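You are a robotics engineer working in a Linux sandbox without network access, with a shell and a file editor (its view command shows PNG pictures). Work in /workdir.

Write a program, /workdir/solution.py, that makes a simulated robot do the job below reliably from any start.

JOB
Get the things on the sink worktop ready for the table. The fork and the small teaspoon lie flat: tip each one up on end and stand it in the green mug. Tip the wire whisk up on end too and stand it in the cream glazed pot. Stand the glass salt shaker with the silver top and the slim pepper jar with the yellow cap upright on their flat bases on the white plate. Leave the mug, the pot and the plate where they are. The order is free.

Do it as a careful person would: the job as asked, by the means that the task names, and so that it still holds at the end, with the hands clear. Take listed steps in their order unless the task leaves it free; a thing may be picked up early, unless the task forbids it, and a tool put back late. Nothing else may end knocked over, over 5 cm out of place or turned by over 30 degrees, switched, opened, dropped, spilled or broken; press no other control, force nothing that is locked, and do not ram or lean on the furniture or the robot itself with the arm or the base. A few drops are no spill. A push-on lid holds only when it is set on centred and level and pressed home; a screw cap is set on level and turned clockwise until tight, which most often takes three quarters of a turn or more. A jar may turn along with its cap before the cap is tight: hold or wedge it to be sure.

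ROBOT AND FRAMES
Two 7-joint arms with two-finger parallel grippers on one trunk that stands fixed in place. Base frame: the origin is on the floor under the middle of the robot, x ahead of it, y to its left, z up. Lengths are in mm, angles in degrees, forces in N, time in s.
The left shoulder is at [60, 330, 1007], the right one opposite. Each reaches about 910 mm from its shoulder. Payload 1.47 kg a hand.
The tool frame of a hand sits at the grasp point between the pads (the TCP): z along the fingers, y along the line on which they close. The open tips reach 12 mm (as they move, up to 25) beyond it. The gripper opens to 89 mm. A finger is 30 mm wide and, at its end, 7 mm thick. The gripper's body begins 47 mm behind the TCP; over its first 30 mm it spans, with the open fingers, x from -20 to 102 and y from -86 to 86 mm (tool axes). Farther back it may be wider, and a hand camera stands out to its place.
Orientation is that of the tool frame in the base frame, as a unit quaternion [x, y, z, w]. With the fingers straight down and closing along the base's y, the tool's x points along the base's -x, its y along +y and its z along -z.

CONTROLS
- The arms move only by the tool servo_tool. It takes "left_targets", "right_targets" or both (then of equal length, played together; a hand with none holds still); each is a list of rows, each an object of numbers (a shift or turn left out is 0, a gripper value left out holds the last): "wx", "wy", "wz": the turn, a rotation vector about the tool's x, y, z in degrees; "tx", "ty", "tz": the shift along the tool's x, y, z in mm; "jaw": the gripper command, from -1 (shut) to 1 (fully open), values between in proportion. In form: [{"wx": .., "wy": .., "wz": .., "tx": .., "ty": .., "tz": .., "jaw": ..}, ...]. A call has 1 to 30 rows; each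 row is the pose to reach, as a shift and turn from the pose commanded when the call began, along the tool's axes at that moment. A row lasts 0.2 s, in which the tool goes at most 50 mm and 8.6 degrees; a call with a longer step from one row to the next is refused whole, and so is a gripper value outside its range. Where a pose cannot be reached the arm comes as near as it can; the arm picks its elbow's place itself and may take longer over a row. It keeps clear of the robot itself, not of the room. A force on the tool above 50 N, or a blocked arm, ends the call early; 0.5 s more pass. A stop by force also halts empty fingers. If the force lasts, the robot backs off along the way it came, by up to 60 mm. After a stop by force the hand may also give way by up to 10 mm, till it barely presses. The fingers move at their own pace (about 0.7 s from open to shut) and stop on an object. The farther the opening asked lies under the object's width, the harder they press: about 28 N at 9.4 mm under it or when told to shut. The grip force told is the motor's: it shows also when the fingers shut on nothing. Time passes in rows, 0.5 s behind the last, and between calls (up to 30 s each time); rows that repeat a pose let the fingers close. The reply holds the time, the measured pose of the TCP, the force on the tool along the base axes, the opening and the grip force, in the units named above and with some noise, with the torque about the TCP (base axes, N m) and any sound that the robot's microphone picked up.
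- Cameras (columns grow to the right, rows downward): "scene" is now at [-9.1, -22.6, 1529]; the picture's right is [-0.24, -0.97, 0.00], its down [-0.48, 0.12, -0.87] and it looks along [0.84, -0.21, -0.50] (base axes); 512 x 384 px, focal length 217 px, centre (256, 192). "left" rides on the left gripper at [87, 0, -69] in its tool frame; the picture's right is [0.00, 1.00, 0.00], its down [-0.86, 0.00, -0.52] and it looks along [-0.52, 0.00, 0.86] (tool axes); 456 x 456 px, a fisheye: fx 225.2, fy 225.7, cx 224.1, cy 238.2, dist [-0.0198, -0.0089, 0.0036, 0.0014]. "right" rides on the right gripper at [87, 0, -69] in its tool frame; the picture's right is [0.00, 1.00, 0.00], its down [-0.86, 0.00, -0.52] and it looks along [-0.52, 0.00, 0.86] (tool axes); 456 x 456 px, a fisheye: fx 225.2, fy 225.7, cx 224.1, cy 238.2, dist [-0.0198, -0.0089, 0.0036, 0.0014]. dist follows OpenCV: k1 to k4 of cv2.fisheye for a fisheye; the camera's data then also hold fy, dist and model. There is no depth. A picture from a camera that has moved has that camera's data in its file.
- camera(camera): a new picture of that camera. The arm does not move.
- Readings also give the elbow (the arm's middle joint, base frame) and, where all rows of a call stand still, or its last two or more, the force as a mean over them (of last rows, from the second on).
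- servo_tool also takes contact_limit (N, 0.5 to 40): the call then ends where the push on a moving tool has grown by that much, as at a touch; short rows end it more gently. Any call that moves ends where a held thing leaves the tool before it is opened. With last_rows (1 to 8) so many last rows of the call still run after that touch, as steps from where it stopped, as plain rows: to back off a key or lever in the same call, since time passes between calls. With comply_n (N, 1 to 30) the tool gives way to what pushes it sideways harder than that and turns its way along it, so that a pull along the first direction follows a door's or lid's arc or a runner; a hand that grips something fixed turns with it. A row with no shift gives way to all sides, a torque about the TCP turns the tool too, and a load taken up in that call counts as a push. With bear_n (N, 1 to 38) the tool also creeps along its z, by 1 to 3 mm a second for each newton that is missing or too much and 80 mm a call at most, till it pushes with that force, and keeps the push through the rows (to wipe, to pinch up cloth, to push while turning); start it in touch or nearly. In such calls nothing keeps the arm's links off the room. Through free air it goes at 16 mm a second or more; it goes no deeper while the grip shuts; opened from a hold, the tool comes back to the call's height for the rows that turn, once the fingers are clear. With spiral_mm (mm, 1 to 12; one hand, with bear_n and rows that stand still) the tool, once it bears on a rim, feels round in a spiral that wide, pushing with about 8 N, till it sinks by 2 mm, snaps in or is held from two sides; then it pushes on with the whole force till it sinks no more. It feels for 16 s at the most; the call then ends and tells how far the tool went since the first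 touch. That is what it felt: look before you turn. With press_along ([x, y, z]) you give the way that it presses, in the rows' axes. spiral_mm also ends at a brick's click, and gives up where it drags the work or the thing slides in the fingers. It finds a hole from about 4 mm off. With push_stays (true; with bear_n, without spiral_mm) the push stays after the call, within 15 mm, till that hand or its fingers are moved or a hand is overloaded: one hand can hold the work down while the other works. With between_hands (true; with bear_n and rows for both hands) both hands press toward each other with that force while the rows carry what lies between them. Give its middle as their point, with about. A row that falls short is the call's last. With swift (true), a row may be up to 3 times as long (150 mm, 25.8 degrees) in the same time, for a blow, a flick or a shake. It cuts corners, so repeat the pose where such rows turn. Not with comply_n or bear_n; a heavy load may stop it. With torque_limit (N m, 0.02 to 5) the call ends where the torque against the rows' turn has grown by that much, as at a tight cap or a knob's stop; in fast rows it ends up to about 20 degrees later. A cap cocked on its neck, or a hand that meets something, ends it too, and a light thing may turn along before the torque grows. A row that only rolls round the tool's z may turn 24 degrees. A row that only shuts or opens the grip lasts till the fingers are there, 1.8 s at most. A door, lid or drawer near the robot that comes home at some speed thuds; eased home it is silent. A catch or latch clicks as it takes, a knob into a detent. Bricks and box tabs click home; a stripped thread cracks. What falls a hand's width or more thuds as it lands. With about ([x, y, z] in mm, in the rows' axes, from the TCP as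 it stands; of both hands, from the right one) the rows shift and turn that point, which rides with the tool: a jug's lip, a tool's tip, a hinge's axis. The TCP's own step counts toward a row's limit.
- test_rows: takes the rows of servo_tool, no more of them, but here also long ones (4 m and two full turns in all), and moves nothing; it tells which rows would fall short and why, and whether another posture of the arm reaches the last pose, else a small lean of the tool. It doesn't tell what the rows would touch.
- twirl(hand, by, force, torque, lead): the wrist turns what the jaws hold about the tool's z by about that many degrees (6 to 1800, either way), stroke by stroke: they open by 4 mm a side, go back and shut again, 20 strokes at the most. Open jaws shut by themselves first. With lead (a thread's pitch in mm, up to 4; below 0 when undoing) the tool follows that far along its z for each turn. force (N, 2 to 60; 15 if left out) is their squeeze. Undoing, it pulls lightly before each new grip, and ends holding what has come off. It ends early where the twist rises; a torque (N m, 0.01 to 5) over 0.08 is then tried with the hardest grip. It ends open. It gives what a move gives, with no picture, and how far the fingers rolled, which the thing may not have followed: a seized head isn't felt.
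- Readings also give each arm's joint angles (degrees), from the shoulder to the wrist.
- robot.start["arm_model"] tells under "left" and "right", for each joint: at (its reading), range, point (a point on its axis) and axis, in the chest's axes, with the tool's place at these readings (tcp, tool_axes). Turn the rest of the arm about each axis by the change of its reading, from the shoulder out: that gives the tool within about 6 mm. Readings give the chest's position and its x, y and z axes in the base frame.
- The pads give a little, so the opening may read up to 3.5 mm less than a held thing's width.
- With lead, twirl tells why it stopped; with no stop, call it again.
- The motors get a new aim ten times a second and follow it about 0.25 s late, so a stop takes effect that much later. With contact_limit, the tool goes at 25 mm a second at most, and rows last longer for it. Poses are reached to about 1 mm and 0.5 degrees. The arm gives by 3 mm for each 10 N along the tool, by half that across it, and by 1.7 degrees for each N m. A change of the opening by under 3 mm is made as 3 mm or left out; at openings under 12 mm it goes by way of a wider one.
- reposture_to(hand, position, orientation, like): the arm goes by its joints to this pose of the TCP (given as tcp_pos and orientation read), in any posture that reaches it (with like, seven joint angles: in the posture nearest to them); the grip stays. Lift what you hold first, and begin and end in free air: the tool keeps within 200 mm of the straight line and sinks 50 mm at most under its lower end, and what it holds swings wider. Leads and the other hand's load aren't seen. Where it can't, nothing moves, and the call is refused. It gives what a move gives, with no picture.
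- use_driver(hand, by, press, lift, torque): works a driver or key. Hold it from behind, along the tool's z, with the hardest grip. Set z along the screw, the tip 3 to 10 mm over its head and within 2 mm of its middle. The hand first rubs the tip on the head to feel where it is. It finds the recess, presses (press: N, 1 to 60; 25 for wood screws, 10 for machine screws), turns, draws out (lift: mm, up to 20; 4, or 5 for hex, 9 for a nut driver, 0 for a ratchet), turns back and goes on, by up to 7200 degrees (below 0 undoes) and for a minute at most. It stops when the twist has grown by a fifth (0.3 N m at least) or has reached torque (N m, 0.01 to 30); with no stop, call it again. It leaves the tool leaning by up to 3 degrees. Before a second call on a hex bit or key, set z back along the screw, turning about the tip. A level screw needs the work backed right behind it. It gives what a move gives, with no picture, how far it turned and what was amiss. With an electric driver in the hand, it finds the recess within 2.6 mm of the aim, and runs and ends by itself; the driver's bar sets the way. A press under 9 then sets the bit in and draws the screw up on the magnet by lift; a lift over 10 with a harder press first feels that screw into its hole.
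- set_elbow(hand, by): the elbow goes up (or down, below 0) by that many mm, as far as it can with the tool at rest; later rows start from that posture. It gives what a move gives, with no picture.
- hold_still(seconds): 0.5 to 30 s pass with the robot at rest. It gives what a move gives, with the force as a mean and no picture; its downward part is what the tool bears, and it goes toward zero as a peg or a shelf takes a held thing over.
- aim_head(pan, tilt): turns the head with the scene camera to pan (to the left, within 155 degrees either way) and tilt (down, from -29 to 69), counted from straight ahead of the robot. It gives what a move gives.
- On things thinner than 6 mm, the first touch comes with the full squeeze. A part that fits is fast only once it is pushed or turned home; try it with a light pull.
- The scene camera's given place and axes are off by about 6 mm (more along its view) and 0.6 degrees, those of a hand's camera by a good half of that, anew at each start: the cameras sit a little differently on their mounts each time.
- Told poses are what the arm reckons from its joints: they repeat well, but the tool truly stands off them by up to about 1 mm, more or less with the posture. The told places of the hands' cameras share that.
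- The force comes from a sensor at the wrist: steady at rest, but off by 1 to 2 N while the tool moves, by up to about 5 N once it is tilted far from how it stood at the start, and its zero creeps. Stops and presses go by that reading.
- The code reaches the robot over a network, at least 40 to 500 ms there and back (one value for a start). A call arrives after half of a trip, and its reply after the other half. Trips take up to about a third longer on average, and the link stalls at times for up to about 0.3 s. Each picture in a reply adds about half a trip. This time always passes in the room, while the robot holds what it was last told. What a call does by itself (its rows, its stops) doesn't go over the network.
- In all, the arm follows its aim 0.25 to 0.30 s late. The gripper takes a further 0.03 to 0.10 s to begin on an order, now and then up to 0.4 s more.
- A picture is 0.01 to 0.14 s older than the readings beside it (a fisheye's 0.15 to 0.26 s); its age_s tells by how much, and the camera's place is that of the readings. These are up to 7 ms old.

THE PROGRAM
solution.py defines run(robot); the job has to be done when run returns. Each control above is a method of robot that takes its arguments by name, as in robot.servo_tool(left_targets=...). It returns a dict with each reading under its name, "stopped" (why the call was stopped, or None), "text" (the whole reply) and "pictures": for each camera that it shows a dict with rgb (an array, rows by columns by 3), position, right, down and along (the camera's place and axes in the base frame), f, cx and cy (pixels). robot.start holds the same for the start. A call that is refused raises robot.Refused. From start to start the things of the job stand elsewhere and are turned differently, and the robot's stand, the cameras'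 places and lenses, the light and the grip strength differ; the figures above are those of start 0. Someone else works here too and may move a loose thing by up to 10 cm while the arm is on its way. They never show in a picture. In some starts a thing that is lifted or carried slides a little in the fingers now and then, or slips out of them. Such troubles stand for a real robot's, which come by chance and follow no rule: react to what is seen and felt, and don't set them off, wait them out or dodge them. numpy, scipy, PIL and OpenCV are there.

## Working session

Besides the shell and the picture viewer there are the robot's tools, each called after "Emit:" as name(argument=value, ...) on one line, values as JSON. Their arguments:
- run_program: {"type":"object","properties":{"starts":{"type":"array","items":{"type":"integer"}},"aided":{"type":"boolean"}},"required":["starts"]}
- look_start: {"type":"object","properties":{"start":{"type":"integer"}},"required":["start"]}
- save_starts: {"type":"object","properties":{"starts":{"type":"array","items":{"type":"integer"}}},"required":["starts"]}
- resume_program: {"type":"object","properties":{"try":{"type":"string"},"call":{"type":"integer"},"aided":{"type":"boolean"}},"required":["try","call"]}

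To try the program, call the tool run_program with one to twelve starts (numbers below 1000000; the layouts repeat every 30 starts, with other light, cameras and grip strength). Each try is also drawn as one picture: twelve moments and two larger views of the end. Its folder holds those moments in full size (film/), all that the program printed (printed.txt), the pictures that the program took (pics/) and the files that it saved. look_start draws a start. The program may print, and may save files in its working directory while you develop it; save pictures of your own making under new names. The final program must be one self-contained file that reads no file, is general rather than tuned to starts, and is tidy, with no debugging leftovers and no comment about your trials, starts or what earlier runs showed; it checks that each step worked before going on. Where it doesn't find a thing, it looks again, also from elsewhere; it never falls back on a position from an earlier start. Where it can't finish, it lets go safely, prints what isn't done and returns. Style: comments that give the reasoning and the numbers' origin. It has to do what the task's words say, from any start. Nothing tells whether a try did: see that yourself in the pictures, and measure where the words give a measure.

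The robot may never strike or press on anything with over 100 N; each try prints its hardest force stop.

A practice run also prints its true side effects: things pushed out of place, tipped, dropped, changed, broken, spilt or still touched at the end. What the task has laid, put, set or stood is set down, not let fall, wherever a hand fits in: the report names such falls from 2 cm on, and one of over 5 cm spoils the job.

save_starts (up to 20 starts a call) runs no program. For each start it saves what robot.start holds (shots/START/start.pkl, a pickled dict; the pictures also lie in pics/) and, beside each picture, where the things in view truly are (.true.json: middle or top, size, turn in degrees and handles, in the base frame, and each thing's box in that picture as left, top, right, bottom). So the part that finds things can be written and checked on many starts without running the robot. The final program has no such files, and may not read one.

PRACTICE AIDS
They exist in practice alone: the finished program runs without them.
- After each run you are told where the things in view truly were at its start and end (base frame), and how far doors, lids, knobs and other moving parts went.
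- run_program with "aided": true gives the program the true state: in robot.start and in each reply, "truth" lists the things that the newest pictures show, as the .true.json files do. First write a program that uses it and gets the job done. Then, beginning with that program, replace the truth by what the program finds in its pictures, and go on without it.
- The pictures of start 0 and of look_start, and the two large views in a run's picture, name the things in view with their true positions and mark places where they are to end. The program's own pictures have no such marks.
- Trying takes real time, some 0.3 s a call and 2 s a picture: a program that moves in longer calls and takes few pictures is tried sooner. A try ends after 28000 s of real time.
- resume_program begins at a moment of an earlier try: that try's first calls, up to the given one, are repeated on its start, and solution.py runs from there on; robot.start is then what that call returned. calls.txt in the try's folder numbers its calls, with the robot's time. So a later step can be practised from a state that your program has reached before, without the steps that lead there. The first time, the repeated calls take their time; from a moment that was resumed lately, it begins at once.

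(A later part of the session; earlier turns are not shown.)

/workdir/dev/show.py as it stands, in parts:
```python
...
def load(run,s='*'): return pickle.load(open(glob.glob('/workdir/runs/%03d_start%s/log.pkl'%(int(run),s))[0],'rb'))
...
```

```bash
cd /workdir/runs; for s in 300 307 311; do echo "#### $s"; awk '/== whisk/{p=1} p' 020_start$s/full.txt | cut -c1-250 | head -40; done; cd ../dev; cat > track.py <<'EOF'
import pickle,glob,sys,numpy as np
for r in sorted(glob.glob('/workdir/runs/%s/log.pkl'%sys.argv[1])):
    st,L=pickle.load(open(r,'rb')); last={t['name']:(np.array(t.get('centre',t.get('top'))),t['yaw'],-1) for t in st.get('truth',[])}
    for i,p in enumerate(L):
        for t in p['truth']:
            n=t['name']; c=np.array(t.get('centre',t.get('top')))
            if n in last and n!='lid' and np.linalg.norm((c-last[n][0])[:2])>6 and (n in('enamel mug','glazed plant pot','side plate') or (abs(c[2]-last[n][0][2])<2 and not any(q['tag'].startswith('above') for q in L[last[n][2]+1:i+1]))):
                j=last[n][2]; print(r[14:-8],n,last[n][0],last[n][1],'->',c,t['yaw'],'%.0f mm'%np.linalg.norm(c-last[n][0]),'between',j,L[j]['tag'],'and',i,p['tag'])
            last[n]=(c,t['yaw'],i)
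EOF
python3 track.py '0[12]*'
```

```text
#### 300
== whisk right  try 1 at [ 637.8 -270.7  910. ] to [ 759.7   51.  1057.7] up [-29.6  17.1  94. ] tool z [ -0.6 -20.8 -97.8] [ 53.7  83.2 -13.5]
  [26] right hover whisk t=212
     *whisk       2->3 stay 0.25/1.0 seek 0.25/1.0 err [-3. -2.  1.]
  [27] right before whisk t=220
     *whisk       3->4 stay 0.29/0.9 seek 0.30/0.9 err [-4. -3.  1.]
  shut 20.8 t 222.8
  carried 26 rows, raised 0.0 t 229.1
  ~ [28] above w 20.8 ('in-hand off', array([0.8, 0.1, 1.4]), 'tilt', 93, [1142.0, 1436.0])
  lowered True [-0.5 -0.1  0.3] w 20.8
  [29] right check whisk t=251
  [30] right check whisk t=259
     *pot         2->3 stay 0.32/1.0 seek 0.32/1.0 err [-1.  2.]
      filled True [-22.  -9. 128.]
      filled True [-22.  -9. 128.]
  [31] right close plate t=267
     *plate       1->2 stay 0.45/1.0 seek 0.45/1.0 err [-1.  1.]
== salt shaker right  try 1 at [ 784.5 -192.5  954.9] to [ 885.4 -382.4  960.9] up [  0.   0. 100.] tool z [ 38.3  66.3 -64.3] [ 72.   26.2 -64.3]
  [32] right hover salt shaker t=274
     *salt shaker 2->3 stay 0.15/0.5 seek 0.16/0.5 err [-3.  0.]
  [33] right before salt shaker t=280
     *salt shaker 3->4 stay 0.21/0.6 seek 0.22/0.6 err [-3.  1.]
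  [34] right before salt shaker t=284
     *salt shaker 4->5 stay 0.23/0.7 seek 0.24/0.7 err [-4.  1.]
  [35] right before salt shaker t=287
     *salt shaker 5->6 stay 0.19/0.9 seek 0.18/0.9 err [-4.  1.]
  shut 37.6 t 289.5
  carried 10 rows, raised 0.0 t 297.6
  ~ [36] above w 37.6 ('in-hand off', array([-0.7,  1.5,  1.2]), 'tilt', 0, [949.0, 1037.0])
  lowered True [-0.4 -0.4  1. ] w 37.6
  [37] right close salt shaker t=309
     *salt shaker 0->1 seek 0.41/1.0 err [-2.  3.]
  [38] right close salt shaker t=314
     *salt shaker 1->2 stay 0.38/1.0 seek 0.39/1.0 err [-1.  2.]
  [39] right close plate t=318
     *plate       1->2 stay 0.51/1.0 seek 0.52/1.0 err [-1. -1.]
== pepper jar right  try 1 at [ 667.  -459.8  961. ] to [ 881.  -342.8  967. ] up [  0.  -0. 100.] tool z [ 40.6 -40.6 -81.9] [ 53.9 -19.6 -81.9]
  [40] right hover pepper jar t=333
     *pepper jar  2->3 stay 0.35/0.9 seek 0.36/0.9 err [-1. -1.]
  [41] right before pepper jar t=339
     *pepper jar  3->4 stay 0.31/0.9 seek 0.32/0.9 err [-2. -2.]
#### 307
== whisk right  try 1 at [540.  -44.6 910. ] to [ 866.8 -155.7 1060.9] up [-17.1  29.6  94. ] tool z [  -0.   -0. -100.] [97.2  4.5 23.2]
  [29] right hover whisk t=262
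     *whisk       2->3 stay 0.27/1.0 seek 0.28/1.0 err [-2.  2.  1.]
  [30] right before whisk t=272
     *whisk       3->4 stay 0.20/0.7 seek 0.22/0.7 err [-4.  1.  1.]
  shut 20.7 t 274.6
  carried 26 rows, raised 0.0 t 281.3
  ~ [31] above w 20.7 ('in-hand off', array([1.3, 0.3, 1.7]), 'tilt', 103, [1141.0, 1438.0])
  lowered True [0.2 1.1 0.8] w 20.7
no clear way for the right arm
no clear way for the right arm
no clear way for the right arm
  STOP stopped (right hand): the force on the tool passed its limit at 56 N (the readings are from after the stop); the commanded pose is now the measured on
stopped (right hand): the force on the tool passed its limit at 56 N (the readings are from after the stop); the commanded pose is now the measured one
no view is to be had
  [32] right close plate t=329
     *plate       1->2 stay 0.29/1.0 seek 0.29/1.0 err [1. 1.]
== salt shaker right  try 1 at [ 405.6 -156.2  954.9] to [ 624.2 -217.4  960.9] up [ -0.  -0. 100.] tool z [   0.    0. -100.] [   0.    0. -100.]
  [33] right hover salt shaker t=340
     *salt shaker 2->3 stay 0.22/1.0 seek 0.22/1.0 err [1. 2.]
  [34] right before salt shaker t=346
     *salt shaker 3->4 stay 0.29/1.0 seek 0.29/1.0 err [2. 3.]
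  [35] right before salt shaker t=350
     *salt shaker 4->5 stay 0.24/1.0 seek 0.25/1.0 err [2. 3.]
  [36] right before salt shaker t=354
     *salt shaker 5->6 stay 0.29/1.0 seek 0.29/1.0 err [3. 4.]
  shut 36.7 t 356.9
  carried 11 rows, raised 0.0 t 366.1
  ~ [37] above w 36.7 ('in-hand off', array([ 0.6, -0. ,  1.5]), 'tilt', 0, [952.0, 1040.0])
  lowered True [ 0.5 -0.3  0.7] w 36.7
  [38] right close salt shaker t=379
     *salt shaker 0->1 seek 0.25/1.0 err [1. 2.]
  [39] right close salt shaker t=388
     *salt shaker 1->2 stay 0.27/1.0 seek 0.26/1.0 err [1. 1.]
  [40] right close plate t=393
     *plate       1->2 stay 0.29/1.0 seek 0.30/1.0 err [1. 1.]
== pepper jar right  try 1 at [ 456.  -404.8  961. ] to [ 577.4 -249.9  967. ] up [  0.  -0. 100.] tool z [  8.9 -33.  -94. ] [ 26.2 -22.  -94. ]
  [41] right hover pepper jar t=401
     *pepper jar  2->3 stay 0.34/0.9 seek 0.34/0.9 err [ 0. -0.]
  [42] right before pepper jar t=408
#### 311
== whisk right  try 1 at [539.2 -28.4 910. ] to [ 842.7 -166.4 1063.3] up [-34.2   0.   94. ] tool z [ 20.8   0.2 -97.8] [ 69.  -48.1  54. ]
  [26] right hover whisk t=217
     *whisk       2->3 stay 0.26/0.8 seek 0.26/0.8 err [-2.  2.  1.]
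  [27] right before whisk t=225
     *whisk       3->4 stay 0.21/0.6 seek 0.22/0.6 err [-3.  2.  1.]
  shut 20.9 t 227.3
  carried 27 rows, raised 0.0 t 234.0
  ~ [28] above w 20.9 ('in-hand off', array([0.9, 1. , 8. ]), 'tilt', 114, [1145.0, 1435.0])
  lowered True [ 0.8  0.6 -0.7] w 20.9
  STOP stopped (right hand): the force on the tool passed its limit at 50 N (the readings are from after the stop); the commanded pose is now the measured on
stopped (right hand): the force on the tool passed its limit at 50 N (the readings are from after the stop); the commanded pose is now the measured one
  [29] right check whisk t=259
  [30] right check whisk t=262
     *pot         2->1 stay -0.11/1.0 seek 0.27/1.0 err [1. 2.]
      filled True [-11. -18. 132.]
      filled True [-11. -18. 132.]
  [31] right close pot t=269
     *pot         1->2 stay 0.24/1.0 seek 0.24/1.0 err [-2. -1.]
  [32] right close plate t=275
     *plate       1->2 stay 0.39/1.0 seek 0.40/1.0 err [-0.  1.]
== salt shaker right  try 1 at [418.9  93.3 954.9] to [ 586.5 -184.7  960.9] up [  0.  -0. 100.] tool z [  -0.    0. -100.] [  -0.    0. -100.]
  [33] right hover salt shaker t=284
     *salt shaker 2->3 stay 0.27/0.8 seek 0.28/0.8 err [0. 1.]
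  [34] right before salt shaker t=290
     *salt shaker 3->4 stay 0.24/0.8 seek 0.25/0.8 err [-0.  2.]
  [35] right before salt shaker t=293
     *salt shaker 4->5 stay 0.20/0.7 seek 0.20/0.7 err [-1.  2.]
  [36] right before salt shaker t=296
     *salt shaker 5->6 stay 0.27/0.8 seek 0.27/0.8 err [-0.  2.]
  shut 37.6 t 298.4
  carried 16 rows, raised 0.0 t 306.7
  ~ [37] above w 37.2 ('in-hand off', array([-1.3, -0. ,  0.1]), 'tilt', 0, [951.0, 1039.0])
  lowered True [-0.1 -0.3  0.4] w 37.2
  [38] right close salt shaker t=319
     *salt shaker 0->1 seek 0.30/1.0 err [0. 1.]
  [39] right close salt shaker t=322
     *salt shaker 1->2 stay 0.31/1.0 seek 0.31/1.0 err [-1.  2.]
  [40] right close plate t=328
     *plate       1->2 stay 0.51/1.0 seek 0.51/1.0 err [-1. -0.]
== pepper jar right  try 1 at [ 418.5 -392.5  961. ] to [ 549.5 -211.4  967. ] up [  0.  -0. 100.] tool z [ 17.1 -29.6 -94. ] [ 32.1 -11.7 -94. ]
013_start0 whisk [ 640. -270.  937.] -92.0 -> [ 662. -214.  937.] -92.0 60 mm between 11 close fork and 12 hover fork
013_start0 glazed plant pot [ 826.   59. 1017.] -86.0 -> [ 832.   48. 1017.] -73.0 13 mm between 30 above whisk and 31 check whisk
013_start4 fork [515.  94. 921.] -76.0 -> [596.  71. 921.] -75.0 84 mm between 13 hover fork and 14 lifted forkTraceback (most recent call last):
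  File "/workdir/dev/track.py", line 9, in <module>
    last[n]=(c,t['yaw'],i)
               ~^^^^^^^
KeyError: 'yaw'
```

```bash
cd /workdir/runs; head -90 020_start308/full.txt | cut -c1-200
```

```text
  [0] left survey t=15
  [1] left survey t=22
  [2] left survey t=25
  [3] left survey t=28
     *pot         0->1 seek 0.41/1.0 err [ 6. -4.]
     *mug         0->1 seek 0.34/1.0 err [ 6. -3.]
     *plate       0->1 seek 0.54/1.0 err [ 7. -4.]
     *pepper jar  0->1 seek 0.36/1.0 err [ 5. -6.]
     *whisk       0->1 seek 0.19/0.9 err [ 2. -6.  0.]
     *salt shaker 0->1 seek 0.16/0.9 err [ 6. -5.]
     *fork        0->1 seek 0.23/1.0 err [-10.  -6.  -1.] BAD
     *teaspoon    0->0 seek 0.08/0.3 
  [4] left close pot t=46
     *pot         1->2 stay 0.30/0.9 seek 0.30/0.9 err [ 6. -5.]
  [5] left close mug t=50
     *mug         1->2 stay 0.47/1.0 seek 0.47/1.0 err [ 5. -2.]
  [6] left close plate t=53
     *plate       1->2 stay 0.49/1.0 seek 0.51/1.0 err [ 5. -6.]
  [7] left close pepper jar t=57
     *pepper jar  1->2 stay 0.44/0.9 seek 0.44/0.9 err [ 1. -6.]
  [8] left close whisk t=60
     *whisk       1->2 stay 0.23/0.9 seek 0.23/0.9 err [ 2. -8. -1.]
  [9] left close salt shaker t=67
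     *salt shaker 1->2 stay 0.27/1.0 seek 0.41/1.0 err [-6. -1.]
  [10] left close fork t=71
     *fork        1->2 stay 0.27/1.0 seek 0.27/1.0 err [-9. -4. -0.]
  [11] left sweep teaspoon t=75
     *teaspoon    0->1 seek 0.15/0.3 err [-123. -555. -153.] BAD
  [12] left close teaspoon t=83
     *teaspoon    1->1 stay -0.19/0.7 seek 0.08/0.3 err [-123. -555. -153.] BAD
  [13] left close teaspoon t=88
     *teaspoon    1->0 stay -0.21/0.7 seek 0.11/0.2 err [-123. -555. -153.] BAD
  [14] right close teaspoon t=101
     *teaspoon    0->0 seek 0.04/0.1 err [-123. -555. -153.] BAD
  [15] right sweep teaspoon t=106
     *teaspoon    0->0 seek 0.10/0.3 err [-123. -555. -153.] BAD
  [16] left sweep teaspoon t=120
     *teaspoon    0->0 seek 0.05/0.5 err [-123. -555. -153.] BAD
  [17] left sweep teaspoon t=126
     *teaspoon    0->0 seek 0.05/0.2 err [-123. -555. -153.] BAD
      DOUBT salt shaker err [-6. -1.]
  [18] right sweep teaspoon t=136
     *teaspoon    0->0 seek 0.07/0.2 err [-123. -555. -153.] BAD
  [19] right sweep teaspoon t=144
     *teaspoon    0->0 seek 0.07/0.2 err [-123. -555. -153.] BAD
  [20] right sweep teaspoon t=154
     *teaspoon    0->0 seek 0.04/0.1 err [-123. -555. -153.] BAD
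  [21] right sweep teaspoon t=163
     *teaspoon    0->0 seek 0.06/0.4 err [-123. -555. -153.] BAD
  [22] right sweep teaspoon t=168
     *teaspoon    0->0 seek 0.06/0.2 err [-123. -555. -153.] BAD
  [23] right close mug t=176
     *mug         1->2 stay 0.24/0.8 seek 0.26/0.8 err [ 2. -1.]
  [24] right close teaspoon t=181
     *teaspoon    0->0 seek 0.12/0.3 err [-123. -555. -153.] BAD
  [25] right close teaspoon t=184
     *teaspoon    0->0 seek 0.00/0.0 err [-123. -555. -153.] BAD
  [26] right sweep teaspoon t=194
     *teaspoon    0->0 seek 0.10/0.3 err [-123. -555. -153.] BAD
  [27] right sweep teaspoon t=201
     *teaspoon    0->0 seek 0.12/0.5 err [-123. -555. -153.] BAD
  [28] right sweep teaspoon t=208
     *teaspoon    0->0 seek 0.06/0.5 err [-123. -555. -153.] BAD
  [29] right sweep teaspoon t=216
     *teaspoon    0->0 seek 0.05/0.2 err [-123. -555. -153.] BAD
  [30] right sweep teaspoon t=223
     *teaspoon    0->0 seek 0.10/0.3 err [-123. -555. -153.] BAD
no view is to be had
  [31] right close salt shaker t=228
     *salt shaker 1->2 stay 0.32/0.9 seek 0.32/0.9 err [-2.  0.]
  [32] right close mug t=234
     *mug         1->2 stay 0.22/0.9 seek 0.30/0.9 err [-11.  -3.] BAD
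  [33] right close teaspoon t=239
     *teaspoon    0->0 seek 0.09/0.2 err [-123. -555. -153.] BAD
  [34] right close teaspoon t=244
     *teaspoon    0->0 seek 0.01/0.0 err [-123. -555. -153.] BAD
  [35] right sweep teaspoon t=249
     *teaspoon    0->0 seek 0.06/0.2 err [-123. -555. -153.] BAD
  [36] right sweep teaspoon t=254
     *teaspoon    0->0 seek 0.02/0.1 err [-123. -555. -153.] BAD
  [37] right sweep teaspoon t=265
     *teaspoon    0->0 seek 0.09/0.6 err [-123. -555. -153.] BAD
  [38] left sweep teaspoon t=278
     *teaspoon    0->0 seek 0.04/0.4 err [-123. -555. -153.] BAD
  [39] left sweep teaspoon t=285
     *teaspoon    0->1 seek 0.24/0.9 err [-0. -8. -1.]
  [40] left close teaspoon t=289
     *teaspoon    1->2 stay 0.13/0.5 seek 0.12/0.5 err [-2. -5. -1.]
== teaspoon left  try 2 at [538.2 165.5 910. ] to [810.6  89.1 977.8] up [33.  -8.9 94. ] tool z [  -0.    0. -100.] [ 91.2 -24.4 -33. ]
  [41] left hover teaspoon t=301
```

```bash
cd /workdir; ls; ls dev src dev/src 2>/dev/null; wc -l src/* dev/src/* 2>/dev/null; ls runs | tail -30
```

```text
dev
old
pics
runs
shots
solution.py
src
start0
dev:
avg.py
base0.py
build.py
cam.py
carve.py
common.py
exp_pinch.py
exp_rep.py
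exp_shapes.py
eyes_truth.py
guard.py
hull.pkl
hullview.py
kin.py
learn.py
lib.py
logger.py
o0
o1
per.py
r_sep.py
rect.py
sep0.pkl
sep1.pkl
sh2.py
show.py
shp.py
sph.py
t_conf.py
t_crop.py
t_dbg.py
t_edge.py
t_in.py
t_in2.py
t_mouth.py
t_park.py
t_plan.py
t_pot.py
t_sep.py
t_top.py
t_ves.py
t_wq.py
track.py
truthscene.py
v_sep.py
wall.py

src:
00_head.py
10_arm.py
20_things.py
30_room.py
40_rig.py
50_plan.py
55_views.py
60_see.py
65_match.py
70_find.py
80_job.py
  100 src/00_head.py
  126 src/10_arm.py
  105 src/20_things.py
  154 src/30_room.py
  110 src/40_rig.py
  433 src/50_plan.py
   32 src/55_views.py
   93 src/60_see.py
  139 src/65_match.py
  231 src/70_find.py
  334 src/80_job.py
 1857 total
012_start23
013_start0
013_start13
013_start4
014_start4
015_start2
016_start5
017_start4
018_start103
018_start108
018_start116
018_start119
018_start96
018_start97
019_start103
019_start116
019_start96
019_start97
020_start300
020_start301
020_start302
020_start303
020_start304
020_start305
020_start306
020_start307
020_start308
020_start309
020_start310
020_start311
```

```bash
cd /workdir/src; cat 00_head.py 10_arm.py 20_things.py
```

```text
"""Stand fork and teaspoon in the mug, the whisk in the pot, and salt and pepper on the plate.

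Everything is in the base frame, in mm and (unless named otherwise) radians.
"""
from functools import cached_property

import cv2
import numpy as np
from scipy.optimize import minimize
from scipy.spatial.transform import Rotation, Slerp
from scipy.special import expit

HANDS = ("left", "right")
EX, EY, EZ = np.eye(3)
TOP = 910.0       # height of the worktop, a standard kitchen height; each pick confirms it by touch
OPEN = 89.0       # the jaws' full opening


# --------------------------------------------------------------------------- small geometry

def unit(v):
    v = np.asarray(v, float)
    return v / np.maximum(np.linalg.norm(v, axis=-1, keepdims=True), 1e-9)


def turn(axis, angle):
    """Rotation matrices about one unit axis, for an array of angles."""
    k = np.cross(np.eye(3), axis)
    a = np.asarray(angle, float)[..., None, None]
    return np.eye(3) + np.sin(a) * k + (1 - np.cos(a)) * (k @ k)


def apply(rot, v):
    return (rot @ np.asarray(v, float)[..., None])[..., 0]


def inverse(rot):
    return np.swapaxes(rot, -1, -2)


def pose(pos, rot):
    """4x4 poses from (arrays of) positions and rotation matrices."""
    pos, rot = np.asarray(pos, float), np.asarray(rot, float)
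    out = np.zeros(np.broadcast_shapes(pos.shape[:-1], rot.shape[:-2]) + (4, 4))
    out[..., :3, :3], out[..., :3, 3], out[..., 3, 3] = rot, pos, 1
    return out


def shifted(frame, by):
    return pose(frame[..., :3, 3] + by, frame[..., :3, :3])


def carried(frame, points):
    """Points (n, 3) given in a frame (or in an array of frames), in base coordinates."""
    return points @ inverse(frame[..., :3, :3]) + frame[..., None, :3, 3]


def gap_between(a, b):
    """How far two poses lie apart: (mm, degrees)."""
    angle = Rotation.from_matrix(a[:3, :3].T @ b[:3, :3]).magnitude()
    return np.linalg.norm(a[:3, 3] - b[:3, 3]), np.degrees(angle)


def row_lengths(tools, step):
    """The steps between poses (..., n, 4, 4), in servo rows of `step` mm or 7 degrees (8.6 are allowed)."""
    shift = np.linalg.norm(np.diff(tools[..., :3, 3], axis=-2), axis=-1)
    cos = ((tools[..., 1:, :3, :3] * tools[..., :-1, :3, :3]).sum((-1, -2)) - 1) / 2
    return np.maximum(shift / step, np.degrees(np.arccos(np.clip(cos, -1, 1))) / 7)


def as_rows(tools, step):
    """Evenly spaced poses, one for each servo row, along the way through `tools`; the first is left out."""
    tools = np.asarray(tools)
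    at = np.r_[0, np.cumsum(row_lengths(tools, step) + 1e-6)]
    t = np.linspace(0, at[-1], int(at[-1]) + 2)[1:]
    rot = Slerp(at, Rotation.from_matrix(tools[:, :3, :3]))(t).as_matrix()
    return pose(np.stack([np.interp(t, at, tools[:, k, 3]) for k in range(3)], -1), rot)


def heading(angle):
    angle = np.asarray(angle, float)
    return np.stack([np.cos(angle), np.sin(angle), 0 * angle], -1)


def ramp(x):
    """Rises smoothly from 0 at x = 0 to 1 at x = 1."""
    x = np.clip(x, 0, 1)
    return x * x * (3 - 2 * x)


def grid(*axes):
    """All combinations of the given values, one flat array for each."""
    return [a.ravel() for a in np.meshgrid(*axes, indexing="ij")]


def hand_turn(yaw, tilt):
    """Fingers tilted from straight down toward the heading yaw; the camera trails at tilt 0."""
    return turn(EZ, yaw) @ turn(EY, np.pi - np.asarray(tilt, float))


# --------------------------------------------------------------------------- the arms

# Balls that enclose an arm standing straight up, measured in side views of the robot:
# link, then x, y (outward) and z from the shoulder, then radius. The links zigzag well off their axes.
ARM_BALLS = np.array([
    (1, 0, -75, 55, 58), (1, 0, -75, 110, 60), (1, 0, -5, 110, 58),
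    (2, 0, 0, 170, 52), (2, 15, -10, 230, 52), (2, 52, -25, 293, 52), (2, 52, 20, 293, 50),
    (3, 52, 68, 293, 50), (3, 15, 78, 340, 48), (3, -22, 70, 388, 54), (3, -25, 5, 388, 56),
    (3, -25, 0, 445, 54), (4, -25, 0, 500, 54), (4, -25, 25, 555, 52), (4, -25, 45, 600, 46),
    (4, -25, 42, 636, 48), (5, -25, -22, 636, 48), (5, -65, -15, 636, 50), (5, -101, 0, 640, 52),
    (5, -101, 0, 690, 52)], float)
# The gripper's body and camera in the tool frame: x, y, z, radius.
BODY_BALLS = np.array([(0, 0, -150, 52), (0, 12, -114, 50), (0, -12, -114, 50), (0, 22, -73, 27),
                       (0, -22, -73, 27), (88, 0, -82, 28), (58, 0, -105, 18)], float)
# Joint ranges used, in degrees. They stay inside the true ones, since the servo swings the elbow
# far round when a joint nears its end; joint 4 is straight at 23 degrees.
JOINT_RANGE = np.radians([(-150, 150), (-60, 100), (-160, 160), (35, 155), (-163, 163), (-82, 155), (-165, 165)])


def tip_reach(width):
    """How far the tips stand beyond the TCP: a parabola through 12 mm when open and 25 at the most."""
    return 25.1 - (width - 20.0) ** 2 / 370.0


def hand_balls(width):
    """Balls round the gripper at an opening: fingers 30 mm wide, 7 mm thick at the tip, then flaring."""
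    y, z = width / 2, tip_reach(width)
    finger = np.array([(-11, y + 3.5, z - 4, 4), (0, y + 3.5, z - 4, 4), (11, y + 3.5, z - 4, 4),
                       (-8, y + 6, z - 16, 8), (8, y + 6, z - 16, 8), (-8, y + 7, z - 30, 8),
                       (8, y + 7, z - 30, 8), (0, y + 14, z - 48, 18), (0, 45 + 0.19 * width, -62, 25)])
    return np.vstack([BODY_BALLS, finger, finger * [1, -1, 1, 1]])


class Arm:
    """Kinematics of one arm, from the model that the robot tells."""

    def __init__(self, start, hand):
        model = start["arm_model"][hand]
        chest = pose(start["chest position"], np.array(start["chest axes"]).T)
        self.side = 1 if hand == "left" else -1
        self.points = carried(chest, np.array(model["point"]))
        self.axes = unit(np.array(model["axis"]) @ chest[:3, :3].T)
        tool = chest @ pose(model["tcp"], Rotation.from_matrix(np.array(model["tool_axes"]).T).as_matrix())
        # Restate the model at all joints zero, where the axes lie along z and y in turn.
        links = self.links(-np.radians(model["at"]))
        self.points = np.array([carried(f, p[None])[0] for f, p in zip(links, self.points)])
        self.axes = np.array([f[:3, :3] @ a for f, a in zip(links, self.axes)])
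        self.tool = links[6] @ tool
        self.shoulder = self.points[0]
        self.home = np.radians(start[hand + "_joint angles"])

    def links(self, q):
        frames, frame = [], np.eye(4)
        for i in range(7):
            rot = turn(self.axes[i], q[..., i])
            frame = frame @ pose(self.points[i] - rot @ self.points[i], rot)
            frames.append(frame)
        return frames

    def forward(self, q):
        return self.links(q)[6] @ self.tool

    def balls(self, q):
        """Centres of ARM_BALLS, and the tool's pose."""
        links = self.links(q)
        local = self.shoulder + ARM_BALLS[:, 1:4] * [1, self.side, 1]
        parts = [carried(links[k], local[ARM_BALLS[:, 0] == k]) for k in range(1, 6)]
        return np.concatenate(parts, -2), links[6] @ self.tool

    def solve(self, tools, step=5.0):
        """All postures for tool poses (n, 4, 4), with joint 7 tried every `step` degrees.

        With joint 7 given, the wrist's centre is known, and the rest follows in closed form.
        Returns the index of the pose for each posture, and the postures.
        """
        sign = np.sign(self.axes[:, 1] + self.axes[:, 2])
        upper, fore = self.points[3] - self.shoulder, self.points[4] - self.points[3]
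        index, t7 = grid(np.arange(len(tools)), np.radians(np.arange(-160, 161, step)))
        r6 = tools[index, :3, :3] @ self.tool[:3, :3].T @ turn(EZ, -t7)
        wrist = tools[index, :3, 3] - r6 @ (self.tool[:3, 3] - self.points[4]) - self.shoulder
        cos = ((wrist ** 2).sum(-1) - upper @ upper - fore @ fore) / (2 * np.linalg.norm(upper) * np.linalg.norm(fore))
        t4 = np.arctan2(upper[0], upper[2]) - np.arctan2(fore[0], fore[2]) + np.arccos(np.clip(cos, -1, 1))
        v, w = turn(EY, -t4) @ upper + fore, apply(inverse(r6), wrist)
        keep = (t4 > JOINT_RANGE[3, 0]) & (np.abs(w[:, 1]) < np.abs(v[:, 0]))
        index, t7, r6, t4, v, w = (a[keep] for a in (index, t7, r6, t4, v, w))
        found = []
        roll = np.arcsin(-w[:, 1] / v[:, 0])
        for t5 in (roll, np.pi - roll):
            t6 = np.arctan2(v[:, 0] * np.cos(t5), v[:, 2]) - np.arctan2(w[:, 0], w[:, 2])
            r3 = r6 @ turn(EY, -t6) @ turn(EZ, -t5) @ turn(EY, -t4)
            t1, t3 = np.arctan2(r3[:, 1, 2], r3[:, 0, 2]), np.arctan2(r3[:, 2, 1], -r3[:, 2, 0])
            t2 = np.arccos(np.clip(r3[:, 2, 2], -1, 1))
            found.append(np.stack([t1, t2, t3, t4, t5, t6, t7], -1))
            found.append(np.stack([t1 + np.pi, -t2, t3 + np.pi, t4, t5, t6, t7], -1))
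        q = (np.concatenate(found) * sign + np.pi) % (2 * np.pi) - np.pi
        keep = joint_room(q) > 0
        return np.tile(index, 4)[keep], q[keep]

    def follow(self, q, tools):
        """The postures that the servo takes along tool poses (..., n, 4, 4): it moves the joints as little as it can.

        Also returns whether the way stays within the arm's reach and the joint ranges.
        """
        q = np.broadcast_to(q, tools.shape[:-3] + (7,))
        least_room = np.minimum(joint_room(q), 0) - np.radians(3)
        path = []
        for goal in np.moveaxis(tools, -3, 0):
            for _ in range(2):
                links = np.stack(self.links(q), -3)
                now = links[..., 6, :, :] @ self.tool
                twist = np.cross(now[..., :3, :3], goal[..., :3, :3], axis=-2).sum(-1) / 2
                error = np.concatenate([(goal - now)[..., :3, 3] / 300, twist], -1)
                axes = apply(links[..., :3, :3], self.axes)
                lever = now[..., None, :3, 3] - apply(links[..., :3, :3], self.points) - links[..., :3, 3]
                jac = np.concatenate([np.cross(axes, lever) / 300, axes], -1)
                q = q + (jac @ np.linalg.solve(inverse(jac) @ jac + 1e-4 * np.eye(6), error[..., None]))[..., 0]
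            path.append(q)
        path = np.stack(path, -2)
        short = np.linalg.norm((self.forward(path) - tools)[..., :3, 3], axis=-1).max(-1)
        return path, (short < 2) & (joint_room(path).min(-1) > least_room)


def joint_room(q):
    return np.minimum(q - JOINT_RANGE[:, 0], JOINT_RANGE[:, 1] - q).min(-1)


# --------------------------------------------------------------------------- the things

class Vessel:
    """Mug, pot or plate: round, with its outer and inner radius, its rim's and its floor's height."""

    def __init__(self, name, outer, inner, rim, floor):
        self.name, self.outer, self.inner, self.rim, self.floor = name, outer, inner, TOP + rim, TOP + floor


class Item:
    """A loose thing, described as it lies: x runs to the end that will be its foot, z is up.

    The profile's rows are x, half the width there, and the height of the centre line.
    """

    def __init__(self, name, vessel, profile, grips, tilts, thick, middle=(), round_=False, stands=False):
        self.name, self.vessel, self.thick = name, vessel, thick
        self.grips, self.tilts, self.middle = grips, tilts, middle
        self.round, self.stands = round_, stands
        self.profile = np.array(profile, float)
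        self.ends = self.profile[[0, -1], 0]
        # The line on which it stands runs from the foot to the point 80 mm up, where it meets a mug's rim.
        self.foot = self.centre_line(self.ends[1])
        self.up = unit(self.centre_line(self.ends[1] - 80) - self.foot)
        inset = np.maximum(self.half_width(self.ends), 6)
        x = np.linspace(self.ends[0] + inset[0], self.ends[1] - inset[1], int(np.ptp(self.ends) / 22) + 2)
        self.balls = np.c_[self.centre_line(x), np.maximum(self.half_width(x), 6)]

    def half_width(self, x):
        return np.interp(x, self.profile[:, 0], self.profile[:, 1])

    def centre_line(self, x):
        x = np.asarray(x, float)
        return np.stack([x, 0 * x, np.interp(x, self.profile[:, 0], self.profile[:, 2])], -1)

    def skin(self):
        """Points on its surface: both edges of a flat thing, rings round a round one."""
        x = np.linspace(*self.ends, 40)
        angle = np.arange(0, 2 * np.pi, np.pi / 4 if self.round else np.pi)
        ring = np.stack([0 * angle, np.cos(angle), np.sin(angle)], -1)
        return (self.centre_line(x)[:, None] + self.half_width(x)[:, None, None] * ring).reshape(-1, 3)

    def rods(self, frame):
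        """The thing as an obstacle: a rod for each third of its length."""
        cuts = np.linspace(*self.ends, 4)
        rods = []
        for a, b in zip(cuts[:-1], cuts[1:]):
            radius = self.half_width(np.linspace(a, b, 6)).max()
            inset = 0.4 * radius
            ends = carried(frame, self.centre_line([a + inset, b - inset]))
            rods.append(np.r_[ends.ravel(), radius])
        return rods


# All sizes were measured in close pictures from above and from the side.
MUG = Vessel("mug", outer=43, inner=39, rim=80, floor=5)
POT = Vessel("pot", outer=107, inner=84, rim=215, floor=10)
PLATE = Vessel("plate", outer=101, inner=58, rim=20, floor=6)
# Cutlery and whisk go in head first, held near the handle's end, so the hand stays above the rim.
SPOON = Item("teaspoon", MUG, [(-70, 3, 1.5), (-66, 4.5, 1.5), (-45, 4, 2), (-20, 3.2, 7), (10, 2.2, 13), (24, 2.2, 13),
                               (28, 5, 12), (35, 11, 11), (48, 14, 10), (60, 11.5, 10), (67, 6, 10), (70, 0, 10)],
             grips=(-32, -38), tilts=(0, 8, -8), middle=(8, -8), thick=8)
FORK = Item("fork", MUG, [(-97, 3, 3), (-92, 5.5, 2), (-60, 5, 4), (-20, 3.3, 9), (5, 2.5, 13), (15, 3.5, 12),
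                          (25, 8, 10), (33, 11.5, 7), (50, 12.3, 2), (65, 12, 2), (80, 11.6, 10), (97, 11, 22)],
            grips=(-30, -45, -60), tilts=(0, 12, 24, -12), middle=(-5, -35, -65), thick=10)
WHISK = Item("whisk", POT, [(-145, 4, 9.5), (-134, 4, 10), (-133, 10.3, 10), (-19, 10.3, 17.6), (-18, 4, 17.7),
                            (10, 8, 19.5), (40, 17, 21.5), (70, 24, 23.5), (95, 27, 25), (120, 24, 26.7),
                            (138, 13, 28), (145, 0, 28.4)],
             grips=(-108, -118, -98), tilts=(0, 12, 24, 36, -12, -24), middle=(-45, -80, -115), thick=21, round_=True)
SALT = Item("salt shaker", PLATE, [(-44, 5, 17), (-40, 11, 17), (-34, 15, 17.5), (-22, 15, 18), (-10, 17.5, 18.5),
                                   (20, 20, 20), (44, 21, 21)],
            grips=(-12,), tilts=(15, 30, 45, 60, 0), middle=(0,), thick=36, round_=True, stands=True)
PEPPER = Item("pepper jar", PLATE, [(-52, 19.5, 21.5), (-34, 19.5, 21.5), (-33, 17, 21.5), (-28, 17, 21.5),
                                    (-22, 21.5, 21.5), (51, 21.5, 21.5)],
              grips=(-12,), tilts=(15, 30, 45, 60, 0), middle=(0,), thick=43, round_=True, stands=True)
ITEMS = (SPOON, FORK, WHISK, SALT, PEPPER)
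VESSELS = (MUG, POT, PLATE)
BY_SIZE = (POT, MUG, PLATE, PEPPER, WHISK, SALT, FORK, SPOON)


def lying(xy, yaw, z=TOP):
    """The frame of a thing that lies flat with its foot toward yaw."""
    xy = np.asarray(xy, float)
    return pose(np.concatenate([xy, z + 0 * xy[..., :1]], -1), turn(EZ, yaw))


def erect(item, yaw):
    """Rotations that stand a thing on its foot; what was its upper side then looks away from yaw."""
    return turn(EZ, np.asarray(yaw) + np.pi) @ turn(EY, np.arctan2(-item.up[0], item.up[2]))


def standing(item, xy, yaw=0.0, z=TOP):
    """The frame of a shaker that stands on its base at xy."""
    xy, rot = np.asarray(xy, float), erect(item, yaw)
    return pose(np.concatenate([xy, z + 0 * xy[..., :1]], -1) - apply(rot, item.foot), rot)


def is_upright(item, frame):
    return (frame[:3, :3] @ item.up)[2] > 0.5


def foot_of(item, frame):
    return carried(frame, item.foot[None])[..., 0, :]
```

```bash
cd /workdir/src; cat 30_room.py 40_rig.py
```

```text
# --------------------------------------------------------------------------- the room

DEPTH = 616.0     # the worktop from its front edge to its back edge
FREE_LENGTH = 620.0   # from the worktop's end to the sink's rim
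FENCE_GAP = 30.0  # the fence's posts stand 35 mm behind the worktop; 5 mm allow for error


class Room:
    """What the arm has to keep clear of.

    The worktop's frame has its origin at the free front corner, x toward the fence, y toward the sink.
    """

    def __init__(self, worktop, drums=(), rods=()):
        self.worktop = worktop
        tap = carried(worktop, np.array([[480.0, 910.0, 0.0]]))[0]
        # Upright drums (x, y, radius, top): the tap with its spout, the robot's neck and head, and
        # the room beside each shoulder, where a laden table may stand.
        fixed = [(tap[0], tap[1], 150, 1300), (-40, 0, 120, 1650), (-50, 850, 380, 1100), (-50, -850, 380, 1100)]
        self.drums = np.array(fixed + list(drums), np.float32)
        # Rods with round ends: both ends and the radius.
        self.rods = np.array(list(rods), np.float32).reshape(-1, 7)

    def on_top(self, points):
        """How far points lie inside the free part of the worktop, seen from above."""
        local = (points - self.worktop[:3, 3]) @ self.worktop[:3, :3]
        x, y = local[..., 0], local[..., 1]
        return np.minimum(np.minimum(x, DEPTH - x), np.minimum(y, FREE_LENGTH - y))

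    def clearance(self, centres, radii, top=True):
        """The smallest gap of each set of balls (..., n, 3) to the room."""
        p = centres.astype(np.float32)
        x, y, z = p[..., 0], p[..., 1], p[..., 2]
        gap = DEPTH + FENCE_GAP - (p - self.worktop[:3, 3]) @ self.worktop[:3, 0]
        if top:
            gap = np.minimum(gap, z - TOP)
        for cx, cy, radius, height in self.drums:
            out, over = np.hypot(x - cx, y - cy) - radius, z - height
            inside = np.minimum(np.maximum(out, over), 0)
            gap = np.minimum(gap, np.hypot(np.maximum(out, 0), np.maximum(over, 0)) + inside)
        for rod in self.rods:
            gap = np.minimum(gap, rod_distance(p, rod[:3], rod[3:6]) - rod[6])
        return (gap - radii).min(-1)


def rod_distance(points, a, b):
    d, along = points - a, b - a
    t = np.clip(d @ along / (along @ along + 1e-6), 0, 1)
    d = d - t[..., None] * along
    return np.sqrt(np.einsum("...i,...i", d, d))


def ring(middle, radius, thickness):
    """A level ring as twelve rods."""
    corners = middle + heading(np.arange(13) * np.pi / 6) * radius
    return [np.r_[a, b, thickness] for a, b in zip(corners[:-1], corners[1:])]


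def arm_rods(arm, q):
    """A resting arm as a few rods, for the other one to keep clear of."""
    centres, tool = arm.balls(q)
    hand = carried(tool, np.array([(0, 0, -150), (0, 0, -40), (88, 0, -82), (0, 60, -20), (0, -60, -20)], float))
    pairs = [(centres[0], centres[1], 62), (centres[2], centres[5], 58), (centres[5], centres[7], 52),
             (centres[7], centres[9], 56), (centres[10], centres[16], 58), (centres[15], centres[18], 54),
             (centres[18], hand[0], 54), (hand[0], hand[1], 60), (hand[0], hand[2], 32), (hand[3], hand[4], 42)]
    return [np.r_[a, b, r] for a, b, r in pairs]


# --------------------------------------------------------------------------- free moves

class Body:
    """An arm with its jaws at some opening, in a room."""

    def __init__(self, arm, room, width):
        self.arm, self.room = arm, room
        self.hand = hand_balls(width)

    def arm_clearance(self, q):
        centres, tool = self.arm.balls(q)
        return self._arm_clearance(centres, tool)

    def _arm_clearance(self, centres, tool):
        gap = self.room.clearance(centres, ARM_BALLS[:, 4])
        # The camera can fold back onto the arm's own links up to the forearm.
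        camera = carried(tool, BODY_BALLS[5:6, :3])
        own = np.linalg.norm(centres[..., :15, :] - camera, axis=-1) - ARM_BALLS[:15, 4] - BODY_BALLS[5, 3]
        return np.minimum(gap, own.min(-1))

    def hand_clearance(self, tools, touching=False):
        """With `touching`, the fingers may reach the worktop; the gripper's body never may."""
        centres = carried(tools, self.hand[:, :3])
        gap = self.room.clearance(centres, self.hand[:, 3], top=not touching)
        big = self.hand[:, 3] > 15
        return np.minimum(gap, (centres[..., big, 2] - self.hand[big, 3] - TOP).min(-1))

    def clearance(self, q):
        """The smallest gap of arm and hand."""
        centres, tool = self.arm.balls(q)
        return np.minimum(self._arm_clearance(centres, tool), self.hand_clearance(tool))

    def can_follow(self, q, *tools, least=8.0):
        """The posture after the servo's straight moves through the tool poses; None if the arm cannot make them."""
        path, fine = self.arm.follow(q, as_rows([self.arm.forward(q), *tools], 25))
        gap = self.arm_clearance(np.vstack([q, path]))
        return path[-1] if fine and gap.min() > min(least, gap[0] - 1) else None


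def find_route(body, start, goal):
    """Postures to pass through, joined by straight lines in joint space; None if no way is found.

    Two via points are moved about by the cross-entropy method until the way is short and clear.
    """
    wanted, least = 35.0, 15.0
    ends = body.clearance(np.array([start, goal]))
    weight = np.array([1, 1, 0.8, 0.8, 0.4, 0.4, 0.3])

    def judge(ways, steps):
        t = (np.arange(steps) + 0.5)[:, None] / steps
        q = (ways[:, :-1, None] + t * np.diff(ways, axis=1)[:, :, None]).reshape(len(ways), -1, 7)
        gap = body.clearance(q)
        # Next to an end that is itself tight, the gap need only grow as the arm leaves it.
        eased = np.minimum(ends[0] + 25 * np.linalg.norm(q - start, axis=-1),
                           ends[1] + 25 * np.linalg.norm(q - goal, axis=-1)) - 3
        fault = np.maximum(np.minimum(least, eased) - gap, 0).max(1)
        cost = np.linalg.norm(np.diff(ways, axis=1) * weight, axis=-1).sum(1)
        cost += 0.05 * np.maximum(np.minimum(wanted, eased) - gap, 0).max(1)
        return cost + 0.3 * fault + 2 * (fault > 0), fault

    def is_clear(way):
        steps = int(np.abs(np.diff(way, axis=0)).max() / 0.015) + 2
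        return judge(way[None], steps)[1][0] <= 0

    straight = np.array([start, goal])
    if is_clear(straight):
        return straight
    rng = np.random.default_rng(0)
    for spread, steps in ((0.2, 8), (0.45, 12), (0.8, 16)):
        mean = start + np.array([[1 / 3], [2 / 3]]) * (goal - start)
        sigma, best = np.full((2, 7), spread), mean
        for _ in range(14):
            # Half of the scatter moves both via points together, which lifts a whole stretch.
            via = mean + sigma * (rng.normal(size=(90, 2, 7)) + rng.normal(size=(90, 1, 7))) / np.sqrt(2)
            via[0] = best
            via = np.clip(via, *JOINT_RANGE.T)
            ways = np.concatenate([np.broadcast_to(start, (90, 1, 7)), via, np.broadcast_to(goal, (90, 1, 7))], 1)
            order = np.argsort(judge(ways, steps)[0])[:14]
            best, mean = via[order[0]], via[order].mean(0)
            sigma = 0.4 * sigma + 0.6 * via[order].std(0) + 0.005
        for way in ways[order[:5]]:
            if is_clear(way):
                return way
    return None


# --------------------------------------------------------------------------- driving the robot

# With joint 6 bent backward, reposture_to may take another posture than it is asked for.
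# It is therefore aimed only at postures with joint 6 above this; the servo does the rest.
WRIST_BENT = np.radians(10)


class Setback(Exception):
    """A step did not go as planned; the job looks again and tries anew."""


class Rig:
    """The robot's controls, with poses as 4x4 matrices and the last readings at hand."""

    def __init__(self, robot):
        self.robot = robot
        self.now = dict(robot.start)
        self.arms = {hand: Arm(robot.start, hand) for hand in HANDS}

    def _note(self, reply):
        self.now.update(reply)
        return reply["stopped"]

    def joints(self, hand):
        return np.radians(self.now[hand + "_joint angles"])

    def tool(self, hand):
        return pose(self.now[hand + "_tcp_pos"], Rotation.from_quat(self.now[hand + "_orientation"]).as_matrix())

    def width(self, hand):
        return self.now[hand + "_grip_width"]

    def force(self, hand):
        return np.array(self.now[hand + "_contact_force"])

    def rest(self, seconds=0.5):
        self._note(self.robot.hold_still(seconds=seconds))

    def jaws(self, hand, width):
        """Sets the opening; 0 shuts with the full grip. Repeated rows let the fingers settle."""
        row = {"jaw": float(np.clip(2 * width / OPEN - 1, -1, 1))}
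        return self._note(self.robot.servo_tool(**{hand + "_targets": [row] * 3}))

    def glide(self, hand, tools, step=20.0, touch=None):
        """Moves the tool through poses at `step` mm a row; with `touch` (N) it ends at a contact.

        Returns why it stopped early, or None.
        """
        limit = {} if touch is None else {"contact_limit": touch}
        poses = as_rows([self.tool(hand), *tools], step)
        # 24 rows turn by less than half a turn, so a row's rotation vector is never in doubt.
        for part in np.array_split(poses, (len(poses) + 23) // 24):
            moves = np.linalg.inv(self.tool(hand)) @ part
            rows = np.c_[moves[:, :3, 3], Rotation.from_matrix(moves[:, :3, :3]).as_rotvec(degrees=True)]
            rows = [dict(zip(("tx", "ty", "tz", "wx", "wy", "wz"), row)) for row in rows.tolist()]
            stopped = self._note(self.robot.servo_tool(**{hand + "_targets": rows}, **limit))
            if stopped:
                return stopped
            off, turned = gap_between(self.tool(hand), part[-1])
            if off > 8 or turned > 4:
                return "the arm fell short"
        return None

    def line(self, hand, goal, step=20.0, touch=None):
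        return self.glide(hand, [goal], step, touch)

    def swing(self, hand, goal, splits=2):
        """Moves straight in joint space; a move that the robot refuses is tried in halves."""
        tool = self.arms[hand].forward(goal)
        try:
            stopped = self._note(self.robot.reposture_to(
                hand=hand, position=tool[:3, 3].tolist(), like=np.degrees(goal).tolist(),
                orientation=Rotation.from_matrix(tool[:3, :3]).as_quat().tolist()))
        except self.robot.Refused as refusal:
            if splits == 0:
                raise Setback(f"the {hand} arm refused a move: {refusal}")
            self.swing(hand, (self.joints(hand) + goal) / 2, splits - 1)
            return self.swing(hand, goal, splits - 1)
        if stopped:
            raise Setback(stopped)
        # With the upper arm upright, joints 1 and 3 may trade some 20 degrees without moving the elbow.
        if np.abs(self.joints(hand) - goal).max() > np.radians(25):
            raise Setback(f"the {hand} arm took another posture than was asked")

    def travel(self, hand, body, way):
        """Follows a route in legs so short that the robot has no cause to seek a way of its own."""
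        t = np.linspace(0, 1, 9)[:, None]
        for a, b in zip(way[:-1], way[1:]):
            for legs in range(1, 6):
                stops = a + np.linspace(0, 1, legs + 1)[:, None] * (b - a)
                tools = body.arm.forward(stops[:-1, None] + t * (b - a) / legs)
                tcp = tools[..., :3, 3]
                astray = np.linalg.norm(tcp - (tcp[:, :1] + t * (tcp[:, -1:] - tcp[:, :1])), axis=-1).max()
                sunk = (np.minimum(tcp[:, 0, 2], tcp[:, -1, 2]) - tcp[..., 2].min(1)).max()
                if astray < 100 and sunk < 25:     # half of what reposture_to allows itself
                    break
            for stop, leg in zip(stops[1:], tools):
                if stop[5] > WRIST_BENT or body.can_follow(self.joints(hand), *leg[1:]) is None:
                    self.swing(hand, stop)
                elif stopped := self.glide(hand, leg[1:], step=40):
                    raise Setback(stopped)

    def view(self, camera, picture=None):
        """The given picture or a new one, for which the arm first rests: a hand's is a quarter of a second old."""
        if picture is None:
            self.rest()
            picture = self.robot.camera(camera=camera)["pictures"][camera]
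        return View(picture, self.tool(camera), self.width(camera)) if camera in HANDS else View(picture)
```

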